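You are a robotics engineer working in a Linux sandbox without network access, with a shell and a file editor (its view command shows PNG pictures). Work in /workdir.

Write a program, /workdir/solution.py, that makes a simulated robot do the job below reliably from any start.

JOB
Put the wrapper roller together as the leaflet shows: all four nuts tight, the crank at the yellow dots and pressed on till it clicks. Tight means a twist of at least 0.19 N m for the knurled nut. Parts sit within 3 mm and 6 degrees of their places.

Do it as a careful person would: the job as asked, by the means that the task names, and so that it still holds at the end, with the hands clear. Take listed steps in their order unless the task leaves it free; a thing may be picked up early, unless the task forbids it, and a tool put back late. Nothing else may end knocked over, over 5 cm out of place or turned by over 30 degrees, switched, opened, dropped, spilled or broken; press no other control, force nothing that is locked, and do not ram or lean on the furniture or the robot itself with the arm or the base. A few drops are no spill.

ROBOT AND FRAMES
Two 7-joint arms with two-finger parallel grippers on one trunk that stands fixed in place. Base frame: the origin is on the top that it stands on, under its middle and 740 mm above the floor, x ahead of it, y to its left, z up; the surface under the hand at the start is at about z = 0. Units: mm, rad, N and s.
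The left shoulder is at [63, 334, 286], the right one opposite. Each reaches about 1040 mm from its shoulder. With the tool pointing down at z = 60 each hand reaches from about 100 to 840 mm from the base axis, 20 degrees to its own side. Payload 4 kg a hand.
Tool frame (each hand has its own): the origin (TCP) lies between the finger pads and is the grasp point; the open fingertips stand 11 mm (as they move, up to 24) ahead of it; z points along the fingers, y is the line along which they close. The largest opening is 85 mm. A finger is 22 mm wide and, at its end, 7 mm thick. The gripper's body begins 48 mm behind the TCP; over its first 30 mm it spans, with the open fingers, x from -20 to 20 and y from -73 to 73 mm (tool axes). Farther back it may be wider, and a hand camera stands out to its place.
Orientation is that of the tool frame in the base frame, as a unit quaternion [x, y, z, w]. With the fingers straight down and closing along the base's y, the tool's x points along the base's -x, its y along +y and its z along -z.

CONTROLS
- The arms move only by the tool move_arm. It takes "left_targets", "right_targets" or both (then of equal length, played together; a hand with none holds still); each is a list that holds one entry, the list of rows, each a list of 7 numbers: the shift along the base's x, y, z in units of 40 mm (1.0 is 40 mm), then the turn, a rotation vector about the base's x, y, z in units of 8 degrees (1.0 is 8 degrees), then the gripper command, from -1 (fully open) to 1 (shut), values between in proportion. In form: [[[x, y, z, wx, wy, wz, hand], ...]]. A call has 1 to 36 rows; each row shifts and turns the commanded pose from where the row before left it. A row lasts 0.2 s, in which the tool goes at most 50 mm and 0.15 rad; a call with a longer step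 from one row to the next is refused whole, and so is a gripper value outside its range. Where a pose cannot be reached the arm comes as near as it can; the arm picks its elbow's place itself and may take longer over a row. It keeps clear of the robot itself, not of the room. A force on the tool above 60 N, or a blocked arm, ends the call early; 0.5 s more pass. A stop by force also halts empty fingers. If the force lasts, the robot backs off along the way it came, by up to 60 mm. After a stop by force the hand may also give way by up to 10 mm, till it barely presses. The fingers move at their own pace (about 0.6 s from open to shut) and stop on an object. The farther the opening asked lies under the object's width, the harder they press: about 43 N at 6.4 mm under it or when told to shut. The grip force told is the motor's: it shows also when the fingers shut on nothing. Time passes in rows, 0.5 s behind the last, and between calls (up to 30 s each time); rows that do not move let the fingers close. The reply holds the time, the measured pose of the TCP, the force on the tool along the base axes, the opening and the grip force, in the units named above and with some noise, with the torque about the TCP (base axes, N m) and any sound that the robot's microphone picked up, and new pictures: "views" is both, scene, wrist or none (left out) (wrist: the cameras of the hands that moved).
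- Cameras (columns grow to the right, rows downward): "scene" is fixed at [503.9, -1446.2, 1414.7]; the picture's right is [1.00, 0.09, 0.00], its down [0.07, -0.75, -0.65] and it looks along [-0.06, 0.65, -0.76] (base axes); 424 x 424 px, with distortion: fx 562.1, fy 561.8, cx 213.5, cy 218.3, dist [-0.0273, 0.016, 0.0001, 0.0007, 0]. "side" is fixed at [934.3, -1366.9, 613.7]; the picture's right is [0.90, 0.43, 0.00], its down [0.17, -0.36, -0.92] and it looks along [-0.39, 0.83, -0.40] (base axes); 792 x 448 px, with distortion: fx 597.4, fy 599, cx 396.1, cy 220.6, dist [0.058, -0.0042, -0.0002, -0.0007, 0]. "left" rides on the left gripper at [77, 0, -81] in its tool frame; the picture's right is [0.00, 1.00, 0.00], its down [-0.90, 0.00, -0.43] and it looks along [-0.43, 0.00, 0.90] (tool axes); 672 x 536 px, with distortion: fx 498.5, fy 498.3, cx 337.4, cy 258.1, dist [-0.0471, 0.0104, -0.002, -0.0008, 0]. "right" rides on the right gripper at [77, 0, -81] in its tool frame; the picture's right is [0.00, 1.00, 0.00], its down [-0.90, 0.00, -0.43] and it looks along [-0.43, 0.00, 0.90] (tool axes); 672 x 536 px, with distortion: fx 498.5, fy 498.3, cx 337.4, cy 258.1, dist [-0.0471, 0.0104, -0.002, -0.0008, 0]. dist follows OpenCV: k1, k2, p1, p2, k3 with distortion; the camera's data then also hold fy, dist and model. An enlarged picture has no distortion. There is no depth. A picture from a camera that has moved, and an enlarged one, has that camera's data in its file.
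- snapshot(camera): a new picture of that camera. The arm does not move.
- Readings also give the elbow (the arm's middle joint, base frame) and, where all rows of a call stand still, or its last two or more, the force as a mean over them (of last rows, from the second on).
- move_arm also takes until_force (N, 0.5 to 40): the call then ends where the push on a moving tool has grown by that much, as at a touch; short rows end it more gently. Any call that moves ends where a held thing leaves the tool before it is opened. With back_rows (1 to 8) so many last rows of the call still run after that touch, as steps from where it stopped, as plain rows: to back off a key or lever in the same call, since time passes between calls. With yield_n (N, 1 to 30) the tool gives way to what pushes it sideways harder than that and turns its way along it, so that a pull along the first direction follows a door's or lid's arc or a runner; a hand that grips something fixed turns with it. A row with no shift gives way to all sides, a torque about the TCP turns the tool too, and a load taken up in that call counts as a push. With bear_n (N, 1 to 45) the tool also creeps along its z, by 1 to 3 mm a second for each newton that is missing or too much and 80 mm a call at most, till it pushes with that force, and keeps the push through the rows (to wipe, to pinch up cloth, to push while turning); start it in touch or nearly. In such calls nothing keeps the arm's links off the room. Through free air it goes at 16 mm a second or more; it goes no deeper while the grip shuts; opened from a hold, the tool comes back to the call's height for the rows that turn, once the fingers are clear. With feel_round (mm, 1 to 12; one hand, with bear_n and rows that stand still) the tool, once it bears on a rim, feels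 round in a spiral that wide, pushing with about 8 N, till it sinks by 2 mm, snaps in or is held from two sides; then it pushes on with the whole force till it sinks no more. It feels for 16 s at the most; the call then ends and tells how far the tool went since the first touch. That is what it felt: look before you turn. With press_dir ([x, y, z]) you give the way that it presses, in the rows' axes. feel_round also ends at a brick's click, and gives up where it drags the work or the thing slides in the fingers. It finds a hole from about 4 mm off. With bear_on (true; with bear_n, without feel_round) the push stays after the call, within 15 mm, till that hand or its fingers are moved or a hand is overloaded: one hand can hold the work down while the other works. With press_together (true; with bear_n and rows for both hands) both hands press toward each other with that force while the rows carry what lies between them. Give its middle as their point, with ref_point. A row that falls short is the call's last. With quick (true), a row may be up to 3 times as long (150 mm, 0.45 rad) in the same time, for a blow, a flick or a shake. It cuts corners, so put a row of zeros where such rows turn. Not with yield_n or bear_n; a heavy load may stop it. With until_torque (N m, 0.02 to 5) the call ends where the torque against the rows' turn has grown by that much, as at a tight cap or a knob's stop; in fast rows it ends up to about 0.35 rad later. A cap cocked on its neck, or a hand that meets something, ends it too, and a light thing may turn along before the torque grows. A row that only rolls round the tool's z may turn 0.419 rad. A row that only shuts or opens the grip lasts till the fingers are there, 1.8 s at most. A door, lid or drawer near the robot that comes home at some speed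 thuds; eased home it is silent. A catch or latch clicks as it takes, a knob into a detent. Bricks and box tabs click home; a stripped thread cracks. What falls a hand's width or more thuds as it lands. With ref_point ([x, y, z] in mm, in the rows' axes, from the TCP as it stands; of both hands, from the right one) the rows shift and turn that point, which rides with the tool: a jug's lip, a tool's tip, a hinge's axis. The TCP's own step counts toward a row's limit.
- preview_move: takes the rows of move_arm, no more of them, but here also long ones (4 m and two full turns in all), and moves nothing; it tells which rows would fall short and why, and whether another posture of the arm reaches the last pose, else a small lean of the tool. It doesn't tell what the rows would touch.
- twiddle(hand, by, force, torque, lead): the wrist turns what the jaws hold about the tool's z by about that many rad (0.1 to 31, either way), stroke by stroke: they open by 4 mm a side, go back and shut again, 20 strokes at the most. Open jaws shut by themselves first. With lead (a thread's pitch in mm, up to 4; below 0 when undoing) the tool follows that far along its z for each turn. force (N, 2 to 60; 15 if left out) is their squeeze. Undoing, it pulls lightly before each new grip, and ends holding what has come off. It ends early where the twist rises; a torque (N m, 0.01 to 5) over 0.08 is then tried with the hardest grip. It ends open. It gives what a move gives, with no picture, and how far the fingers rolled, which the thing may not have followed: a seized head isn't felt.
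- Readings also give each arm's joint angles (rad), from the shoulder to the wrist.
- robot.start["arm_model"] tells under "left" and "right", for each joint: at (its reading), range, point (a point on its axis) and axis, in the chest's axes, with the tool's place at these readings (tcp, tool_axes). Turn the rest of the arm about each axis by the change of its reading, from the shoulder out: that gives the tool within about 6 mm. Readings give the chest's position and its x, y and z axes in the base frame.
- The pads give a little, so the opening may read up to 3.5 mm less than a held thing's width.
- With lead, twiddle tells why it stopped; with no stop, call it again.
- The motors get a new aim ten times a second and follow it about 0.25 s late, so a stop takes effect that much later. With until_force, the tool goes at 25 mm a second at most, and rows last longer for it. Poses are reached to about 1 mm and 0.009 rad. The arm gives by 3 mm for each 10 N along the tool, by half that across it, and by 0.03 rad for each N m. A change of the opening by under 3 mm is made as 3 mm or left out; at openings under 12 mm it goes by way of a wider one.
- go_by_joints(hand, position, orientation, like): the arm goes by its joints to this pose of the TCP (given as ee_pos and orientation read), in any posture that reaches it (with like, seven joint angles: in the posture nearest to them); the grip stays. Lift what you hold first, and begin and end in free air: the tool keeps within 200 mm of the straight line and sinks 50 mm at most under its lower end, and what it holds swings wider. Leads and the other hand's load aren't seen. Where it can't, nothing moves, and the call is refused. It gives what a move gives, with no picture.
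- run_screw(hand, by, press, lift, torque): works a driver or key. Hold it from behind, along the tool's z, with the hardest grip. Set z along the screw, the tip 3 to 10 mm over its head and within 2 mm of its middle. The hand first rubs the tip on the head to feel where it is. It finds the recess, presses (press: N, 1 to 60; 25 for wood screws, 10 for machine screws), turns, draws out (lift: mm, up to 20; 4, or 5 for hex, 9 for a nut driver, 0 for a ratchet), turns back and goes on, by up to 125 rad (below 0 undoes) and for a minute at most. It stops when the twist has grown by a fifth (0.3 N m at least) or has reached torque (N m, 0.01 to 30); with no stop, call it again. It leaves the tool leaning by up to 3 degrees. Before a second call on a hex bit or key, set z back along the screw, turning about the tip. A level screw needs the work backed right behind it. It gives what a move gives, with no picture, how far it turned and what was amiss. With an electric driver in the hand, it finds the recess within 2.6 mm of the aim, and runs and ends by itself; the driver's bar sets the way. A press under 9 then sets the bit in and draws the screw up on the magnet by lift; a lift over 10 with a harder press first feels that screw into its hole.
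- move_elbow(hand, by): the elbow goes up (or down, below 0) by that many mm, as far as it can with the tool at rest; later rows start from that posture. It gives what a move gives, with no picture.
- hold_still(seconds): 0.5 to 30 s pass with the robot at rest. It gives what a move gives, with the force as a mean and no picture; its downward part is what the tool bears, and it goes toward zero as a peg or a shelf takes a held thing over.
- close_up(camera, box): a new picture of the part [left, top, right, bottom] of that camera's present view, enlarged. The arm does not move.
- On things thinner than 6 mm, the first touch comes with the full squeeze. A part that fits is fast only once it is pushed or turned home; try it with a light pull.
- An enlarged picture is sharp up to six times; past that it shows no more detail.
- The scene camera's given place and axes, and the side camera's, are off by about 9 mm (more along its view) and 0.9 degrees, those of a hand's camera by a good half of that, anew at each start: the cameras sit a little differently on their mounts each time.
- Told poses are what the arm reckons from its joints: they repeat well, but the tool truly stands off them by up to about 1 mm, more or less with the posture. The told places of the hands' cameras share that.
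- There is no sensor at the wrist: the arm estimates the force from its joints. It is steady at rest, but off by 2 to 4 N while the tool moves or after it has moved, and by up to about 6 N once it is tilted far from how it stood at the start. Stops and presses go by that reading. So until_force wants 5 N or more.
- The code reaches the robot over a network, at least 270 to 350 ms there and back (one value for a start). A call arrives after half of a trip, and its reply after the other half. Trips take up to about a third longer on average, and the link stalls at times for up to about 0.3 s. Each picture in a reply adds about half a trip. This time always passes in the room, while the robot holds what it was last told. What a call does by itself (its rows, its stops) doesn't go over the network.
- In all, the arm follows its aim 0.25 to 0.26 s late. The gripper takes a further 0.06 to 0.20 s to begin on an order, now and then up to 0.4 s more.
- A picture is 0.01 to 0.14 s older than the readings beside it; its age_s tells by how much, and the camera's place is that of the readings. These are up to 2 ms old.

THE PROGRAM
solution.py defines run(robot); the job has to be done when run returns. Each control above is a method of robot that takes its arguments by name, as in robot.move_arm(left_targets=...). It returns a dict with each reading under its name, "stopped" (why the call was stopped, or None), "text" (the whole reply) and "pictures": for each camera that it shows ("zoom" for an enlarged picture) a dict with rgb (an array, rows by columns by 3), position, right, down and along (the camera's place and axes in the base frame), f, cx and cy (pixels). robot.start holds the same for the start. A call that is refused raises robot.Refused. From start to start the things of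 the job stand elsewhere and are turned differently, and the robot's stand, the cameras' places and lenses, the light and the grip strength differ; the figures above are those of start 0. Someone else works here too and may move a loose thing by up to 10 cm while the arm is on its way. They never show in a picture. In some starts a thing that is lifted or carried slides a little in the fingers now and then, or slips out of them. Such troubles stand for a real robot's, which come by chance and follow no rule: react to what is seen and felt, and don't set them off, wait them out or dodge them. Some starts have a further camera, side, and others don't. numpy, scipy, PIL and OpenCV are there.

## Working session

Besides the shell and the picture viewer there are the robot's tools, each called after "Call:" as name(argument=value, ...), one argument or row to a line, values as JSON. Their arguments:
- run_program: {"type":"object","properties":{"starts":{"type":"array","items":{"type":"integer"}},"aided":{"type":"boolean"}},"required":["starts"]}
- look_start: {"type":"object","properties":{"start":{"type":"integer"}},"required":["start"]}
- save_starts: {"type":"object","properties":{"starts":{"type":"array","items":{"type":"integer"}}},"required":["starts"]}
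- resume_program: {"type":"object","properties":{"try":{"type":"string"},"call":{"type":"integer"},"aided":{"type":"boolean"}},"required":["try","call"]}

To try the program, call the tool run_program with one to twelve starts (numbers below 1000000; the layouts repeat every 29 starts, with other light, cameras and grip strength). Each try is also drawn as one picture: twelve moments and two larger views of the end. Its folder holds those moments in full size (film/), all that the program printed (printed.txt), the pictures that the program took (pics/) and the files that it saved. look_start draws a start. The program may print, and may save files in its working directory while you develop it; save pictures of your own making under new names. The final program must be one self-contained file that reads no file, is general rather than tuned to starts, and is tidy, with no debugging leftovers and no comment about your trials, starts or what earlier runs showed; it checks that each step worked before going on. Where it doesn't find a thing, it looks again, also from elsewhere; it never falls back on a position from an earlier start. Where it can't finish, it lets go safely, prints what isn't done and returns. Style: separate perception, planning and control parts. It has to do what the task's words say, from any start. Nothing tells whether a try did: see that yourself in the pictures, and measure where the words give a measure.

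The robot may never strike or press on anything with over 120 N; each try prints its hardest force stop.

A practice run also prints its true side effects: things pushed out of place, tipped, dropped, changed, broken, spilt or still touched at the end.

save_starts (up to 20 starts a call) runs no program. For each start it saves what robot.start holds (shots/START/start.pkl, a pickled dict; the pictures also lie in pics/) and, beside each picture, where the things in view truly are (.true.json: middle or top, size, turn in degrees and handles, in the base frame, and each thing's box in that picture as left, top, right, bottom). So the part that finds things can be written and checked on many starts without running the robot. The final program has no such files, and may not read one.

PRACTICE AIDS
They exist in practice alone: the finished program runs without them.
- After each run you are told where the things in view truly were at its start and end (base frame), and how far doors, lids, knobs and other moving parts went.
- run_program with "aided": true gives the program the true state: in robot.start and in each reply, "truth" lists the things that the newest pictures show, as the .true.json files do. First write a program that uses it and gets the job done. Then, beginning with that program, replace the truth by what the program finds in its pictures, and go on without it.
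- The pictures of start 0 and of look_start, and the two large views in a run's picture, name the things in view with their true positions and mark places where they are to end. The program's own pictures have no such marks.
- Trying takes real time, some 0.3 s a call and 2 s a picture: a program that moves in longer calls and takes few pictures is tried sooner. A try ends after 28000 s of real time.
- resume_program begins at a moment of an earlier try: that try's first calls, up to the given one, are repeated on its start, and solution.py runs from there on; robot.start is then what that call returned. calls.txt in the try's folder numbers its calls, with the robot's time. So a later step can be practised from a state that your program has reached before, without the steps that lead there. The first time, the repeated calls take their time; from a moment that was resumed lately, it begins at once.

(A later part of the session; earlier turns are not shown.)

```bash
cd /workdir && cat src/c_perception.py src/d_finding.py
```

```text
# ======================================================================================
# PERCEPTION: models fitted to the edges in the hand camera's pictures
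# ======================================================================================

@dataclass(eq=False)
class Body:
    """A shape at a pose in the base frame."""
    shape: Shape
    pose: np.ndarray
    kind: str = ""

    def centre(self):
        return place(self.pose, self.shape.centre)

    def corners(self):
        return place(self.pose, self.shape.corners)

    def at(self, new_pose):
        return Body(self.shape, new_pose, self.kind)

    def hides(self, eye, points, margin=-0.15):
        back, rays = inverse(self.pose), unit(points - eye)
        hidden = norm(np.cross(rays, self.centre - eye)) < self.shape.radius + 2 * abs(margin)
        if hidden.any():
            hidden[hidden] = self.shape.hides(place(back, eye), place(back, points[hidden]), margin)
        return hidden

    def distance(self, points):
        return self.shape.distance(place(inverse(self.pose), points))

    def gap_to(self, other, most=30.0):
        """The distance to another body, as far as it is under the most that matters."""
        small, large = sorted((self, other), key=lambda body: body.shape.radius)
        if norm(small.centre - large.centre) > small.shape.radius + large.shape.radius + most:
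            return most
        relative = inverse(large.pose) @ small.pose
        if (large.shape.distance(place(relative, small.shape.middles)) - small.shape.radii).min() > most:
            return most
        return min(most, large.shape.distance(place(relative, small.shape.skin)).min())

    def overlaps(self, other):
        return self.gap_to(other, 0.0) < -2.5


def told_camera(picture):
    u, _, vt = np.linalg.svd(np.array([picture["right"], picture["down"], picture["along"]], float).T)
    return pose(picture["position"], u @ vt)


class View:
    """A picture, where it was taken from, and the hand that stood before the lens."""

    def __init__(self, picture, mount_error, hand):
        self.rgb = np.asarray(picture["rgb"])
        self.size = np.array(self.rgb.shape[1::-1])
        self.told = told_camera(picture)
        self.mount_error = mount_error
        self.hand = hand
        self.focal = np.array([picture["f"], picture.get("fy") or picture["f"]])
        self.middle = np.array([picture["cx"], picture["cy"]])
        self.bend = np.zeros(5) if picture.get("dist") is None else np.asarray(picture["dist"], float)

    @property
    def camera(self):
        return self.told @ self.mount_error

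    @property
    def eye(self):
        return self.camera[:3, 3]

    def scale(self, point):
        """Pixels for each mm at a point."""
        return self.focal[0] / max((point - self.eye) @ self.camera[:3, 2], 20)

    def project(self, points):
        local = place(inverse(self.camera), points)
        x, y = np.clip(local[..., :2] / np.maximum(local[..., 2:], 1), -1.5, 1.5).T
        k1, k2, p1, p2, k3 = self.bend
        r = x * x + y * y
        gain = 1 + r * (k1 + r * (k2 + r * k3))
        bent = [x * gain + 2 * p1 * x * y + p2 * (r + 2 * x * x), y * gain + p1 * (r + 2 * y * y) + 2 * p2 * x * y]
        return np.array(bent).T * self.focal + self.middle

    def cast(self, pixels, height):
        """Where the rays through pixels meet a level plane."""
        flat = (np.asarray(pixels, float).reshape(-1, 1, 2) - self.middle) / self.focal
        flat = cv2.undistortPoints(flat, np.eye(3), self.bend).reshape(-1, 2)
        rays = np.c_[flat, np.ones(len(flat))] @ self.camera[:3, :3].T
        return self.eye + rays * ((height - self.eye[2]) / np.minimum(rays[:, 2], -0.05))[:, None]

    def contains(self, pixels, border=3):
        return ((pixels >= border) & (pixels < self.size - border)).all(-1)

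    def shows(self, points, blockers=()):
        """Which points lie in the picture with nothing known before them."""
        seen = self.contains(self.project(points))
        for body, margin in [(self.hand, 0.8)] + [(body, -0.15) for body in blockers]:
            if seen.any():
                seen[seen] = ~body.hides(self.eye, points[seen], margin)
        return seen

    def silhouette(self, body):
        mask = np.zeros(self.rgb.shape[:2], np.uint8)
        for piece in body.shape.pieces:
            points = place(body.pose, piece)
            if ((points - self.eye) @ self.camera[:3, 2]).min() > 10:
                cv2.fillConvexPoly(mask, cv2.convexHull(np.round(self.project(points)).astype(np.int32)), 1)
        return mask > 0

    def smooth(self):
        return cv2.GaussianBlur(self.rgb.astype(np.float32), (0, 0), 0.8)

    def slopes(self):
        return [cv2.Sobel(self.smooth, cv2.CV_32F, dx, 1 - dx, scale=1 / 8) for dx in (1, 0)]

    def grain(self):
        """The slope that the picture's noise alone gives."""
        return max(0.5, float(np.median(norm(self.slopes[0][::3, ::3]))))

    def edge_maps(self):
        """For each of eight directions, how clearly an edge with that normal passes each pixel."""
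        gx, gy = self.slopes
        ways = [(np.float32(np.cos(a)), np.float32(np.sin(a))) for a in np.arange(8) * np.pi / 8]
        return [np.clip(((norm(gx * c + gy * s) - 1.5 * norm(gy * c - gx * s)) / self.grain - 1) / 5, 0, 1)
                for c, s in ways]

    def trace(self, body, blockers=(), everywhere=False):
        """The body's edge samples in sight: points, their pixels and the edges' normals in the picture."""
        points, directions = body.shape.edges(place(inverse(body.pose), self.eye))
        points, directions = place(body.pose, points), directions @ body.pose[:3, :3].T
        seen = norm(np.cross(directions, unit(points - self.eye))) > 0.2
        if not everywhere:
            seen &= self.shows(points, blockers)
        points, directions = points[seen], directions[seen]
        pixels = self.project(points)
        along = unit(self.project(points + 0.1 * directions) - pixels)
        return points, pixels, along[:, ::-1] * (-1, 1)

    def nearest_edges(self, pixels, normals, reach):
        """For each sample, the offset along its normal to the likeliest edge, and a weight from 0 to 1."""
        steps = np.arange(-np.ceil(reach) - 1, np.ceil(reach) + 2)
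        along = normals[:, ::-1] * (1, -1)
        line = pixels[:, None] + steps[:, None] * normals[:, None]
        gx, gy = [sum(cv2.remap(slope, (line + k * along[:, None]).astype(np.float32), None, cv2.INTER_LINEAR)
                      for k in (-1.5, 0, 1.5)) / 3 for slope in self.slopes]
        nx, ny = normals.T[..., None, None]
        strength = norm(gx * nx + gy * ny)
        aligned = np.maximum(strength - 1.5 * norm(gy * nx - gx * ny), 0)
        before, here, after = strength[:, :-2], strength[:, 1:-1], strength[:, 2:]
        peaks = aligned[:, 1:-1] * ((here >= before) & (here >= after))
        best = (np.sqrt(peaks) * np.exp(-0.5 * (steps[1:-1] / (0.6 * reach + 0.5)) ** 2)).argmax(1)
        a, b, c, peak = (table[np.arange(len(best)), best] for table in (before, here, after, peaks))
        offsets = steps[1:-1][best] + np.clip(0.5 * (a - c) / np.minimum(a - 2 * b + c, -1e-6), -1, 1)
        return offsets, np.clip((peak / self.grain - 1) / 5, 0, 1)

    def pulls(self, body, reach, blockers=()):
        """How the picture pulls on each edge sample: points, pixels per mm of shift, offsets, weights."""
        points, pixels, normals = self.trace(body, blockers)
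        if not len(points):
            return points, points, np.zeros(0), np.zeros(0)
        offsets, weights = self.nearest_edges(pixels, normals, reach)
        gains = np.array([((self.project(points + 0.01 * axis) - pixels) * normals).sum(1) / 0.01 for axis in (X, Y, Z)])
        return points, gains.T, offsets, weights

    def support(self, body, blockers=()):
        """The share of the body's edges in sight that the picture bears out; each direction counts alike."""
        _, pixels, normals = self.trace(body, blockers)
        if not len(pixels):
            return 0.0
        slack = max(1.3, 0.45 * self.scale(body.centre))
        offsets, weights = self.nearest_edges(pixels, normals, slack + 1)
        alike = (np.abs(normals @ normals.T) > 0.92).mean(1)
        return float(np.average(weights * (np.abs(offsets) < slack), weights=1 / (alike + 0.08)))

    def sight(self, body, blockers=()):
        """The share of the edges on the body's near side that are in sight."""
        return float(self.shows(self.trace(body, everywhere=True)[0], blockers).mean())


ON_TABLE = np.array([20, 20, 1e-3, 1e-5, 1e-5, 0.5])


def refine(views, body, leeway=ON_TABLE, reach=3.0, blockers=(), axes=np.eye(3), rounds=6):
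    """Fit a body to the edges in some views.

    leeway tells how far it may plausibly shift along and turn about the given axes; reach (mm) how far
    the edges are sought at first.
    """
    about, total = body.centre, np.zeros(6)
    to_base = np.kron(np.eye(2), axes)
    for share in np.linspace(0, 1, rounds):
        matrix = np.diag(8.0 / leeway ** 2)
        vector = -matrix @ total
        for view in views:
            pixels = max(reach * view.scale(about), 2.0) ** (1 - share) * 2.0 ** share
            points, gains, offsets, weights = view.pulls(body, pixels, blockers)
            rows = np.c_[gains, np.cross(points - about, gains)] @ to_base
            weights = weights / (1 + (offsets / (0.4 * pixels)) ** 2)
            matrix += rows.T @ (rows * weights[:, None])
            vector += rows.T @ (offsets * weights)
        step = np.linalg.solve(matrix, vector)
        total += step
        body = body.at(nudged(body.pose, to_base @ step, about))
    return body


def find_dots(view):
    """Pixels of the flat yellow spots that are as large and as round as the plate's dots."""
    r, g, b = view.smooth.transpose(2, 0, 1) + 1
    mask = ((g - b) / r > 0.25) & (g / r > 0.62) & (g / r < 1.05) & (g > 70)
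    count, labels, stats, _ = cv2.connectedComponentsWithStats(mask.astype(np.uint8))
    dots = []
    for index in np.flatnonzero((stats[:, 4] > 60) & (stats[:, 4] < 6000)):
        pixels = np.argwhere(labels == index)[:, ::-1]
        spread = 2 * np.sqrt(np.linalg.eigvalsh(np.cov(view.cast(pixels, PLATE_TOP)[:, :2].T)))
        if 6.8 < spread[0] and spread[1] < min(10.5, 1.2 * spread[0]):
            dots.append(pixels.mean(0))
    return dots


def find_plate(view, blockers=()):
    """The plate, from its two dots and its edges, or None."""
    spots = [view.cast(dot, PLATE_TOP)[0] for dot in find_dots(view)]
    found = []
    for first, second in itertools.permutations(spots, 2):
        if abs(norm(second - first) - norm(DOTS[1] - DOTS[0])) < 9:
            turn = spin(Z, np.arctan2(*(second - first)[1::-1]) - np.pi / 2)
            guess = Body(PLATE, pose((first + second) / 2 - place(turn, DOTS.mean(0))) @ turn, "plate")
            loose = refine([view], guess, np.array([20, 20, 10, 0.02, 0.02, 0.5]), 5, blockers, rounds=8)
            found.append((view.support(loose, blockers), len(found), guess))
    return max(found)[2] if found and max(found)[0] > 0.3 else None


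def calibrate(views, plate):
    """How the camera truly sits on its mount, and the plate, from views of the plate from many sides."""
    leeway = np.array([6, 6, 6, 0.012, 0.012, 0.012, 30, 30, 0.3, 0.2])

    def apply(values):
        for view in views:
            view.mount_error = pose(values[:3], values[3:6])
        return plate.at(pose(values[6:9]) @ plate.pose @ spin(Z, values[9]))

    sightings = [(view, dot) for view in views for dot in find_dots(view)]

    def dot_errors(values):
        dots = place(apply(values).pose, DOTS)
        errors = [min(view.project(dots) - dot, key=norm) for view, dot in sightings]
        return np.concatenate(errors + [values / leeway])

    values = least_squares(dot_errors, np.zeros(10), x_scale=leeway, loss="soft_l1").x
    for reach in (6, 5, 4, 3, 2.5, 2, 2):
        body = apply(values)
        matrix = np.diag(8.0 / leeway ** 2)
        vector = -matrix @ values
        for view in views:
            points, gains, offsets, weights = view.pulls(body, reach)
            axes = view.camera[:3, :3]
            rows = np.c_[-gains @ axes, -np.cross(points - view.eye, gains) @ axes,
                         gains, np.cross(points - body.pose[:3, 3], gains)[:, 2]]
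            weights = weights / (1 + (offsets / (0.4 * reach)) ** 2)
            matrix += rows.T @ (rows * weights[:, None])
            vector += rows.T @ (offsets * weights)
        values = values + np.linalg.solve(matrix, vector)
    plate = apply(values)
    return views[0].mount_error, plate


def plate_grey(views, plate):
    """The plate's colour, against which all other colours are judged."""
    return np.median(np.vstack([v.rgb[v.silhouette(plate) & ~v.silhouette(v.hand)] for v in views]), 0)


def paint_mask(view, paint, grey):
    """The pixels that have one of the parts' colours."""
    hue, depth, light = cv2.cvtColor(view.smooth / grey.astype(np.float32), cv2.COLOR_RGB2HSV).transpose(2, 0, 1)
    if paint == "red":
        return ((hue < 14) | (hue > 345)) & (depth > 0.35)
    if paint == "brass":
        return (hue > 28) & (hue < 60) & (depth > 0.56)
    if paint == "wood":
        return (hue > 28) & (hue < 42) & (depth > 0.27) & (depth < 0.58)
    if paint == "blue":
        return (hue > 195) & (hue < 245) & (depth > 0.3)
    if paint == "black":
        return (depth < 0.27) & (light < 0.85)
    size = int(13 * view.scale(view.cast(view.middle, 0)[0])) | 1
    around = cv2.morphologyEx(light, cv2.MORPH_CLOSE, cv2.getStructuringElement(cv2.MORPH_ELLIPSE, (size, size)))
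    return (depth < 0.3) & (light < 0.72 * around)


def resting(kind, up, spot, yaw):
    """A part on the table with its middle over a spot, and one of its directions upward."""
    shape = PARTS[kind].shape
    turn = spin(Z, yaw) @ pose(turn=Rotation.align_vectors([Z], [up])[0].as_matrix())
    shift = np.r_[spot[:2] - place(turn, shape.centre)[:2], -place(turn, shape.corners)[:, 2].min()]
    return Body(shape, pose(shift) @ turn, kind)


def slide(view, guesses, spread, tolerance):
    """Slide the outlines of some bodies over the picture, up to spread mm; gives them best first."""
    scale = view.scale(guesses[0].centre)
    stride = max(1, int(round(tolerance * scale)))
    shifts = np.arange(-int(spread * scale / stride), int(spread * scale / stride) + 1) * stride
    maps = np.array([cv2.dilate(m, np.ones((2 * stride - 1,) * 2)) for m in view.edge_maps])
    maps = np.pad(maps - 0.6 * maps.mean(0), ((0, 0), (1, 1), (1, 1)))
    found = []
    for body in guesses:
        _, pixels, normals = view.trace(body, everywhere=True)
        keep = slice(None, None, len(pixels) // 120 + 1)
        which = np.round(np.arctan2(*normals[keep].T[::-1]) * 8 / np.pi).astype(int) % 8
        columns, rows = (np.clip(np.round(pixels[keep, i, None] + shifts).astype(int) + 1, 0, view.size[i] + 1)
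                         for i in (0, 1))
        scores = maps[which[:, None, None], rows[:, :, None], columns[:, None]].mean(0)
        row, column = np.unravel_index(scores.argmax(), scores.shape)
        spot = view.cast(view.project(body.centre) + shifts[[column, row]], body.centre[2])[0]
        found.append((-scores.max(), len(found), body.at(pose(spot - body.centre) @ body.pose)))
    return [body for _, _, body in sorted(found)]


def best_fit(view, guesses, spread, blockers, leeway=ON_TABLE):
    """The best of some guesses, slid over the picture and refined: (support, body)."""
    tolerance = min(0.065 * guesses[0].shape.radius, 5)
    fits = [refine([view], guess, leeway, 2 * tolerance + 1, blockers, rounds=5)
            for guess in slide(view, guesses, spread, tolerance)[:4]]
    return max(((view.support(fit, blockers), fit) for fit in fits), key=lambda pair: pair[0])


def find_parts(view, kind, rests, grey, known, allowed):
    """Parts of one kind that a view shows beside the known bodies, at spots that a test allows."""
    part = PARTS[kind]
    painted = paint_mask(view, part.paint, grey)
    free = np.ones(painted.shape, np.uint8)
    for body in [view.hand] + known:
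        free[view.silhouette(body)] = 0
    left = painted * cv2.erode(free, np.ones((5, 5))).astype(np.float32)
    blur = 0.5 * part.patch * view.scale(view.cast(view.middle, 0)[0])
    found = []
    for _ in range(25):
        _, peak, _, pixel = cv2.minMaxLoc(cv2.GaussianBlur(left, (0, 0), blur))
        if peak < 0.3:
            break
        cv2.circle(left, pixel, int(2.5 * blur), 0, -1)
        fits = []
        for up in rests:
            spot = view.cast(pixel, resting(kind, up, np.zeros(3), 0).centre[2])[0]
            yaws = np.arange(0, 2 * np.pi / (len(part.turns) if up @ Z > 0.99 else 1), 7.5 * DEG)
            if allowed(spot):
                fits.append(best_fit(view, [resting(kind, up, spot, yaw) for yaw in yaws], part.spread, known))
        support, body = max(fits, key=lambda pair: pair[0], default=(0, None))
        if support > part.proof[0] and view.sight(body, known) > 0.7 and not any(body.overlaps(b) for b in known + found):
            inside = view.silhouette(body)
            if np.sum(painted & inside & (free > 0)) > part.proof[1] * np.sum(inside & (free > 0)):
                found.append(body)
                left[cv2.dilate(inside.astype(np.uint8), np.ones((7, 7))) > 0] = 0
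    return found


def find_leaflet(views, plate):
    """The leaflet on its stand behind the plate."""
    guesses = [Body(LEAFLET, plate.pose @ pose((x, LEAFLET_Y, 0)), "leaflet") for x in range(-120, 121, 8)]
    views = sorted(views, key=lambda view: -view.sight(guesses[len(guesses) // 2]))[:4]

    def evidence(body):
        return sum(view.pulls(body, 4 * view.scale(body.centre))[3].sum() for view in views)

    return refine(views, max(guesses, key=evidence), reach=8)


def find_rollers(view, plate, grey):
    """The cradle and the rollers in it, as far as a view shows them."""
    guesses = [Body(CRADLE, plate.pose @ pose((0, CRADLE_Y, 0)) @ spin(Z, yaw * DEG), "cradle") for yaw in range(-12, 13, 3)]
    support, cradle = best_fit(view, guesses, 60, [])
    berths = [cradle.pose @ pose((0, y * CRADLE_PITCH / 2, CRADLE_AXIS)) @ turn for y in (-1, 1) for turn in HALF_TURN]
    found = [cradle]
    for kind in ("drive roller", "pressure roller"):
        painted = paint_mask(view, PARTS[kind].paint, grey)
        gears = [painted[view.silhouette(Body(GEAR, berth))] for berth in berths]
        shares = [gear.mean() if len(gear) else 0 for gear in gears]
        guess = Body(PARTS[kind].shape, berths[int(np.argmax(shares))], kind)
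        found.append(refine([view], guess, np.array([5, 1, 1e-3, 1e-5, 1e-5, 0.01]), 5, [cradle], guess.pose[:3, :3]))
        if max(shares) < 0.25 or view.support(found[-1], [cradle]) < PARTS[kind].proof[0]:
            found.pop()
    return found if support > 0.4 else []


def sighted(view, body, blockers):
    """A loose part where a view shows it, near where it was thought to be; None if it is not there."""
    for guesses, spread in (([body], 0), ([body.at(nudged(body.pose, np.r_[np.zeros(5), a * DEG], body.centre))
                                           for a in range(-15, 16, 5)], 12)):
        support, seen = best_fit(view, guesses, spread, blockers)
        if support > 0.7 * PARTS[body.kind].proof[0]:
            return seen
    return None


def held_pose(view, expected, blockers):
    """A held part as a view shows it. It can slide and swing between the pads, but hardly across them."""
    return refine([view], expected, np.array([4, 0.7, 4, 0.012, 0.08, 0.012]), 2.5, blockers, view.hand.pose[:3, :3], 8)


def seat_in_view(view, world, step, held):
    """A step's seat as this view shows its guides."""
    blockers = world.bodies() + [held]
    plate = refine([view], world.plate, np.array([1, 1, 0.7, 0.002, 0.002, 0.004]), 1.5,
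                   [body for body in blockers if body is not world.plate])
    shift = plate.pose @ inverse(world.plate.pose)
    errors = []
    for name in step.guides:
        known = world.fitted[name]
        guide = refine([view], known.at(shift @ known.pose), np.array([1, 1, 0.3, 0.005, 0.005, 0.02]), 1.5,
                       [body for body in blockers if body is not known])
        errors.append(place(inverse(plate.pose), guide.pose[:3, 3]) - next(s for s in STEPS if s.name == name).seat[:3, 3])
        log("   guide", errors[-1], rotation_between(known.pose, guide.pose) / DEG, round(view.support(guide, [b for b in blockers if b is not known]), 2))
    log("   plate", plate.pose[:3, 3] - world.plate.pose[:3, 3], rotation_between(world.plate.pose, plate.pose) / DEG,
        round(view.support(plate, [b for b in blockers if b is not world.plate]), 2))
    return plate.pose @ pose(np.mean(errors, 0) * (1, 1, 0) if errors else np.zeros(3)) @ step.seat


def covered(view, spots, blockers):
    """On which spots of the table a view would have shown a part."""
    inside = view.contains(view.project(spots), 45) & (unit(view.eye - spots)[:, 2] > 0.65)
    for offset in (0 * Z, (20, 0, 5), (-20, 0, 5), (0, 20, 5), (0, -20, 5)):
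        inside &= view.shows(spots + offset + Z, blockers if offset[2] == 0 else ())
    return inside
```

```bash
cd /workdir && cat src/e_planning.py src/f_control.py
```

```text
# ======================================================================================
# PLANNING: what the arm can reach, and along which way
# ======================================================================================

def tool_pose(position, facing, lean=0.0):
    """The tool with its camera facing a compass direction; a lean above 0 points the fingers that way too."""
    return pose(position) @ spin(Z, facing) @ spin(Y, -lean) @ TOOL_DOWN


class Kinematics:
    """One arm's joints, from the model that the robot tells."""

    def __init__(self, start, side):
        model = start["arm_model"][side]
        chest = pose(start["chest position"], np.array(start["chest axes"], float).T)
        self.at, self.limits = np.array(model["at"]), np.array(model["range"])
        self.points = place(chest, model["point"])
        self.axes = unit(np.array(model["axis"]) @ chest[:3, :3].T)
        self.tool = chest @ pose(model["tcp"], Rotation.from_matrix(np.array(model["tool_axes"]).T).as_matrix())
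        self.shoulder = np.r_[self.points[0, :2], self.points[1, 2]]
        self.upper_arm, self.forearm = norm(self.points[3] - self.points[1]), norm(self.points[5] - self.points[3])
        self.hand_length = norm(self.tool[:3, 3] - self.points[5])
        self.spans = [np.sqrt(self.upper_arm ** 2 + self.forearm ** 2 + 2 * self.upper_arm * self.forearm * np.cos(bend))
                      for bend in self.limits[3, ::-1]]

    def wrist(self, tool):
        return tool[:3, 3] - self.hand_length * tool[:3, 2]

    def slack(self, tool):
        """How far the wrist is from the nearest and the farthest that it can be from the shoulder."""
        span = norm(self.wrist(tool) - self.shoulder)
        return min(span - self.spans[0], self.spans[1] - span)

    def forward(self, joints):
        """The tool's pose, and each joint's point and axis."""
        carried, points, axes = np.eye(4), [], []
        for point, axis, turn in zip(self.points, self.axes, joints - self.at):
            points.append(place(carried, point))
            axes.append(carried[:3, :3] @ axis)
            turned = spin(axis, turn)
            turned[:3, 3] = point - turned[:3, :3] @ point
            carried = carried @ turned
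        return carried @ self.tool, np.array(points), np.array(axes)

    def solve(self, tool, seed, margin=0.04):
        """Joint angles near a seed that reach a pose, or None."""
        joints = np.array(seed, float)
        for _ in range(60):
            now, points, axes = self.forward(joints)
            error = np.r_[tool[:3, 3] - now[:3, 3], 300 * rotation_between(now, tool)]
            if norm(error) < 1:
                return joints
            jacobian = np.c_[np.cross(axes, now[:3, 3] - points), 300 * axes].T
            step = jacobian.T @ np.linalg.solve(jacobian @ jacobian.T + 100 * np.eye(6), error)
            joints = np.clip(joints + step * min(1, 0.4 / np.abs(step).max()), *(self.limits + (margin, -margin)).T)
        return None

    def posture(self, tool):
        """A posture for a pose with the elbow up and the joints far from their ends, or None."""
        if self.slack(tool) < 0:
            return None
        bearing = np.arctan2(*(self.wrist(tool) - self.shoulder)[1::-1]) * np.sign(self.axes[0, 2])
        found = [self.solve(tool, [bearing, 0.6, 0, 1.5, roll, 1.0, twist])
                 for roll, twist in ((0, 0), (0, -2), (0, 2), (-1.3, 0), (1.3, 0))]
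        found = [joints for joints in found if joints is not None]
        return min(found, key=lambda joints: norm(joints[[2, 2, 4, 6]])) if found else None

    def polar(self, tool):
        """A pose as seen from the shoulder: bearing, radius, height, lean (two numbers) and twist."""
        x, y, z = tool[:3, 3] - self.shoulder * (1, 1, 0)
        local = spin(Z, -np.arctan2(y, x)) @ tool @ TOOL_DOWN
        lean = unit(np.cross(Z, local[:3, 2])) * np.arccos(np.clip(local[2, 2], -1, 1))
        twist = heading(pose(turn=-lean) @ local) % (2 * np.pi)
        return np.array([np.arctan2(y, x), np.hypot(x, y), z, lean[0], lean[1], twist])

    def from_polar(self, values):
        bearing, radius, z, lean_x, lean_y, twist = values
        return (pose(self.shoulder * (1, 1, 0)) @ spin(Z, bearing) @ pose((radius, 0, z), (lean_x, lean_y, 0))
                @ spin(Z, twist) @ TOOL_DOWN)

    def strain(self, tool):
        """From 0 to 1, how near the last joint comes to its end, which lies where the camera faces outward."""
        return float(np.clip(1 - abs(wrap(self.polar(tool)[5])) / (50 * DEG), 0, 1))

    def swings(self, start, goal):
        """Ways from pose to pose round the shoulder; the first keeps the last joint off its end."""
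        a, b = self.polar(start), self.polar(goal)
        other = b - np.r_[np.zeros(5), 2 * np.pi * np.sign(b[5] - a[5])]
        for end in (b, other):
            count = int(np.ceil(max(np.abs((end - a) / (0.2, 100, 100, 0.3, 0.3, 0.6)).max(), 1)))
            yield [self.from_polar(a + (end - a) * k / count) for k in range(1, count + 1)]

    def within_reach(self, tool, spare=12.0):
        """A pose, drawn toward the shoulder or pushed off it as far as the arm needs."""
        offset = self.wrist(tool) - self.shoulder
        span = np.clip(norm(offset), self.spans[0] + spare, self.spans[1] - spare)
        radius = np.sqrt(max(span ** 2 - offset[2] ** 2, 0))
        return pose(np.r_[unit(offset[:2]) * radius - offset[:2], 0]) @ tool

    def effort(self, tool):
        """A cost for holding a pose; infinite out of reach."""
        slack = self.slack(tool)
        return np.inf if slack < 6 else 1.5 * self.strain(tool) + 0.5 * max(0, 1 - slack / 40)


def between(a, b, share):
    return pose(a[:3, 3] + share * (b[:3, 3] - a[:3, 3]), share * rotation_between(a, b)) @ pose(turn=a[:3, :3])


def subdivided(path, stride=35.0):
    """The poses along a path after its first, at most a stride apart."""
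    poses = []
    for a, b in zip(path, path[1:]):
        count = int(np.ceil(max(norm(b[:3, 3] - a[:3, 3]), 150 * norm(rotation_between(a, b)), 1) / stride))
        poses += [between(a, b, k / count) for k in range(1, count + 1)]
    return poses


def backed(tool, distance):
    return tool @ pose(-distance * Z)


def hand_at(tool, opening):
    return Body(hand_shape(int(min(round(opening), FULL_OPENING))), tool)


def clearance(mover, bodies):
    return min([mover.gap_to(body) for body in bodies] + [30.0])


def tilt_of(body):
    """How far a part would have to be tipped to lie as it is laid out."""
    return min(np.arccos(np.clip((body.pose @ inverse(turn))[2, 2], -1, 1)) for turn in PARTS[body.kind].turns)


@dataclass
class World:
    """What is known to stand where."""
    room: list
    plate: Body = None
    loose: list = field(default_factory=list)
    fitted: dict = field(default_factory=dict)

    def bodies(self, *without):
        known = self.room + [self.plate] + self.loose + list(self.fitted.values())
        return [body for body in known if body is not None and body not in without]

    def missing(self):
        """The kinds of which fewer are known than the steps need."""
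        known = [body.kind for body in self.bodies()]
        return [kind for kind in PARTS if known.count(kind) < sum(step.kind == kind for step in STEPS)]

    def on_bench(self, point):
        x, y, _ = place(inverse(self.plate.pose), point).T
        return (np.abs(x) < 560) & (np.abs(y) < 400)

    def spots(self, pitch):
        """Points on the table about the plate, with nothing known on them."""
        spots = place(self.plate.pose, [(x, y, 0) for x in np.arange(-510, 511, pitch) for y in np.arange(-360, 361, pitch)])
        return spots[np.min([body.distance(spots + 5 * Z) for body in self.bodies()], 0) > 8]


@dataclass
class Grasp:
    """The tool's pose in a part's frame, the part's width there and the opening to come with."""
    tool: np.ndarray
    width: float
    opening: float
    cost: float


class Planner:
    """Chooses viewpoints, grasps, places to put things and the ways between them."""

    LEANS = np.array([0, -10, 10, -20, 20, -32, 32, -45, 45, -55]) * DEG
    TRAVEL_HEIGHT = ROD_TOP + 18

    def __init__(self, kinematics, world):
        self.kinematics, self.world = kinematics, world

    def viewpoints(self, mount, target, distance, facing):
        """Tool poses from which the camera sees a point, those that look most steeply and turn least first."""
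        found = []
        for way, lean, stretch in itertools.product(np.arange(0, 360, 20) * DEG, np.array([-22, -10, 2, 14, 26]) * DEG,
                                                    (1, 0.8)):
            tool = tool_pose((0, 0, 0), way, lean)
            tool[:3, 3] = target - place(tool @ mount, (0, 0, distance * stretch))
            cost = lean + 3 * (1 - stretch) + 0.25 * abs(wrap(way - facing)) + self.kinematics.effort(tool)
            if np.isfinite(cost) and self.kinematics.slack(tool) > 20 and tool[2, 3] > self.TRAVEL_HEIGHT + 15:
                found.append((cost, len(found), tool))
        for _, _, tool in sorted(found):
            eye, bodies = place(tool, mount[:3, 3]), self.world.bodies()
            near = [body for body in bodies if body.distance(target[None])[0] > 5]
            if not any(body.hides(eye, target[None], 3)[0] for body in near) and self.room_for(tool, 85, bodies) > 25:
                yield tool

    @staticmethod
    def room_for(tool, opening, bodies, load=None):
        """The least gap between the hand with its load and some bodies; below 0 if the hand meets the table."""
        hand = hand_at(tool, opening)
        if hand.corners[:, 2].min() < 0.8:
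            return -1.0
        return min([clearance(hand, bodies)] + ([clearance(load.at(tool @ load.pose), bodies)] if load else []))

    def routes(self, start, goal, opening, load):
        """Ways from pose to pose over the top of everything, that keep clear of all known bodies."""
        def lifted(tool, extra):
            movers = [hand_at(tool, opening)] + ([load.at(tool @ load.pose)] if load else [])
            rise = self.TRAVEL_HEIGHT + extra - min(mover.corners[:, 2].min() for mover in movers)
            return pose(max(rise, 0) * Z) @ tool

        bodies = self.world.bodies()
        needed = min([12.0] + [self.room_for(tool, opening, bodies, load) - 2 for tool in (start, goal)])
        for extra, choice in ((0, 0), (60, 0), (140, 0), (0, 1), (140, 1), (240, 0)):
            first, last = (self.kinematics.within_reach(lifted(tool, extra)) for tool in (start, goal))
            swing = [lifted(tool, extra) for tool in list(self.kinematics.swings(first, last))[choice]]
            path = [start] + [self.kinematics.within_reach(tool) for tool in [first] + swing] + [goal]
            if all(self.room_for(tool, opening, bodies, load) >= needed for tool in subdivided(path)):
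                yield path[1:]

    def grasps(self, body):
        """All grasps of a part as it lies that the arm can hold, whatever stands round it; the easiest first."""
        found = []
        for pinch, side, lean in itertools.product(PARTS[body.kind].pinches, (-1, 1), self.LEANS):
            axis, foot = body.pose[:3, :3] @ pinch.axis, place(body.pose, pinch.point)
            edge = 9 * np.clip(lean / (40 * DEG), -1, 1)
            foot[2] = max(foot[2] - pinch.depth, body.corners[:, 2].min() + 2) + (11 - abs(edge)) * abs(np.sin(lean))
            tool = tool_pose(foot, np.arctan2(axis[1], axis[0]) + side * np.pi / 2, lean)
            tool = tool @ pose((-edge, 0, -tip_reach(pinch.width)))
            cost = pinch.cost + 2.5 * abs(lean) + self.kinematics.effort(tool)
            if abs(axis[2]) < 0.3 and np.isfinite(cost):
                found.append(Grasp(inverse(body.pose) @ tool, pinch.width, pinch.width, cost))
        return sorted(found, key=lambda grasp: grasp.cost)

    def usable(self, body, grasp, others):
        """The grasp with the opening that leaves most room to go in and out, or None if there is no room."""
        tool = body.pose @ grasp.tool
        load = body.at(inverse(grasp.tool))
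        for play, needed in ((20, 8), (14, 4), (9, 2)):
            opening = min(grasp.width + play, FULL_OPENING)
            room = min(self.room_for(backed(tool, distance), opening, others) for distance in (0, 30, 65))
            if room >= needed and hand_at(tool, opening).gap_to(body) > 0.5:
                carried = min(clearance(load.at(backed(tool, distance) @ load.pose), others) for distance in (30, 65))
                if carried > min(2, clearance(body, others) - 1):
                    return Grasp(grasp.tool, grasp.width, opening, grasp.cost + (20 - play) / 20)
        return None

    def fitting(self, step, grasp, others):
        """With a grasp, the best of a part's poses for letting it go at its seat: (cost, its turn) or None."""
        found = []
        for turn in PARTS[step.kind].turns:
            tool = self.world.plate.pose @ step.seat @ step.release @ turn @ grasp.tool
            way = self.world.plate.pose[:3, :3] @ step.way
            stages = [pose(way * share * (step.entry + 5)) @ tool for share in (0, 0.3, 0.6, 1)]
            lean = np.arccos(np.clip(-tool[2, 2], -1, 1))
            cost = max(map(self.kinematics.effort, stages)) + (np.inf if step.kind == "nut" and lean > 0.05 else 0)
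            if lean < 36 * DEG and np.isfinite(cost):
                found.append((cost, len(found), turn, stages))
        for cost, _, turn, stages in sorted(found):
            room = min(self.room_for(tool, grasp.width + 5, others) for tool in stages)
            if room > 0.5:
                return cost + 0.5 * max(0, 1 - room / 5), turn
        return None

    def direct(self, body, step, others):
        """The best grasp that takes a part straight to its seat: (cost, grasp) or None."""
        best = None
        for grasp in self.grasps(body):
            if best and grasp.cost >= best[0]:
                break
            fit = self.fitting(step, grasp, others)
            grasp = fit and self.usable(body, grasp, others)
            if grasp and (not best or grasp.cost + fit[0] < best[0]):
                best = grasp.cost + fit[0], grasp
        return best

    def free_spots(self, body):
        """Roomy spots on the table within easy reach, the best first."""
        spots, others = self.world.spots(35), self.world.bodies(body)
        room = np.min([other.distance(spots + 10 * Z) for other in others], 0) - body.shape.radius
        radius = norm((spots - self.kinematics.shoulder)[:, :2])
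        x, y, _ = place(inverse(self.world.plate.pose), spots).T
        cost = np.abs(radius - 420) / 200 + norm(spots - body.centre) / 600 - np.minimum(room, 50) / 25
        safe = (room > 8) & (np.abs(x) < 340) & (y > -230) & (y < 200)
        return spots[safe][np.argsort(cost[safe])]

    def shelf(self, body, grasp, step):
        """Where to put a part down from a grasp, upright or nearer to it and easy to grip; or None."""
        others = self.world.bodies(body)
        rests = [up for up in PARTS[body.kind].rests if abs(grasp.tool[:3, 1] @ up) < 0.05]
        rests.sort(key=lambda up: tilt_of(resting(body.kind, up, np.zeros(3), 0)))
        for up, spot in itertools.product(rests, self.free_spots(body)[:10]):
            options = [resting(body.kind, up, spot, yaw) for yaw in np.arange(0, 360, 30) * DEG]
            if tilt_of(options[0]) > max(tilt_of(body) - 0.5, 0.1):
                break
            for put in sorted(options, key=lambda put: self.kinematics.effort(put.pose @ grasp.tool))[:6]:
                tool = put.pose @ grasp.tool
                if tool[2, 2] < -0.5 and self.kinematics.effort(tool) < 0.5 and self.usable(put, grasp, others):
                    if tilt_of(put) > 0.1 or step is None or self.direct(put, step, others):
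                        return put
        return None

    def relay(self, body, step):
        """A grasp that takes a part to a better place on the table, or None."""
        others = self.world.bodies(body)
        usable = filter(None, (self.usable(body, grasp, others) for grasp in self.grasps(body)))
        return next((grasp for grasp in itertools.islice(usable, 14) if self.shelf(body, grasp, step)), None)


# ======================================================================================
# CONTROL: moving one arm and its gripper
# ======================================================================================

class Setback(Exception):
    """A step did not work out; it may be tried again."""


class Dropped(Setback):
    """The held part has left the fingers."""


class Moved(Setback):
    """A loose part is not where it was seen."""

    def __init__(self, body):
        super().__init__(f"the {body.kind} is not where it was")
        self.spot = body.centre * (1, 1, 0)


class Arm:
    """One arm: what it last read, where it was told to be, and its moves."""

    def __init__(self, robot, side):
        self.robot, self.side = robot, side
        self.reading = robot.start
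        self.kinematics = Kinematics(robot.start, side)
        self.aim = self.tool
        self.command = -1.0

    def read(self, name):
        return np.array(self.reading[f"{self.side}_{name}"], float)

    @property
    def tool(self):
        return pose(self.read("ee_pos"), Rotation.from_quat(self.read("orientation")).as_matrix())

    @property
    def gap(self):
        return float(self.read("finger_gap"))

    def _rows(self, path, stride=np.inf, turn=np.inf):
        rows = []
        for a, b in zip([self.aim] + path, path):
            shift, rotation = b[:3, 3] - a[:3, 3], rotation_between(a, b)
            count = int(max(1, np.ceil(norm(shift) / stride), np.ceil(norm(rotation) / turn)))
            rows += [[*(shift / count / 40).tolist(), *(rotation / count / (8 * DEG)).tolist(), self.command]] * count
        return rows

    def _play(self, rows, **options):
        self.reading = self.robot.move_arm(**{f"{self.side}_targets": [rows]}, **options)
        return self.reading["stopped"]

    def reaches(self, path):
        """Whether the robot says that it can follow a path from where it is."""
        try:
            reply = self.robot.preview_move(**{f"{self.side}_targets": [self._rows(path)]})
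        except self.robot.Refused:
            return False
        if "fall short" in reply["text"]: log("   preview", reply["text"][:300])
        return "fall short" not in reply["text"]

    def follow(self, path, stride=44.0, **options):
        """Go through some poses; gives the reason if it was stopped."""
        rows, stopped = self._rows(path, stride, 0.14), None
        for first in range(0, len(rows), 36):
            stopped = stopped or self._play(rows[first:first + 36], **options)
        self.aim = path[-1]
        if stopped: log("   stopped", stopped)
        if stopped or norm(self.tool[:3, 3] - self.aim[:3, 3]) > 5:
            self.rest()
            self.aim = self.tool
        return stopped

    def rest(self, seconds=0.5):
        self.reading = self.robot.hold_still(seconds=seconds)

    def settle(self, goal):
        """Creep up on a pose nearby until the readings agree with it."""
        self.follow([nudged(self.aim, pose_error(self.tool, goal), self.aim[:3, 3])], 8)
        for _ in range(5):
            self.rest()
            error = pose_error(self.tool, goal)
            log("   settle", error[:3], error[3:] / DEG)
            if norm(error[:2]) < 0.3 and abs(error[2]) < 0.5 and norm(error[3:]) < 0.25 * DEG:
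                break
            self.follow([nudged(self.aim, 0.8 * error, self.aim[:3, 3])], 8)

    def open_to(self, opening):
        self.command = float(np.clip(1 - 2 * opening / FULL_OPENING, -1, 1))
        self._play([[0.0] * 6 + [self.command]])

    def take_posture(self, joints, goal=None):
        """Go by the joints into a posture; gives whether it got there."""
        goal = self.kinematics.forward(joints)[0] if goal is None else goal
        try:
            self.reading = self.robot.go_by_joints(hand=self.side, position=goal[:3, 3].tolist(), like=joints.tolist(),
                                                   orientation=Rotation.from_matrix(goal[:3, :3]).as_quat().tolist())
        except self.robot.Refused:
            return False
        self.aim = self.tool
        return not self.reading["stopped"]

    def repose(self, goal):
        """Go to a pose by the joints, into a good posture for it."""
        joints = self.kinematics.posture(goal)
        return joints is not None and self.take_posture(joints, goal)
```

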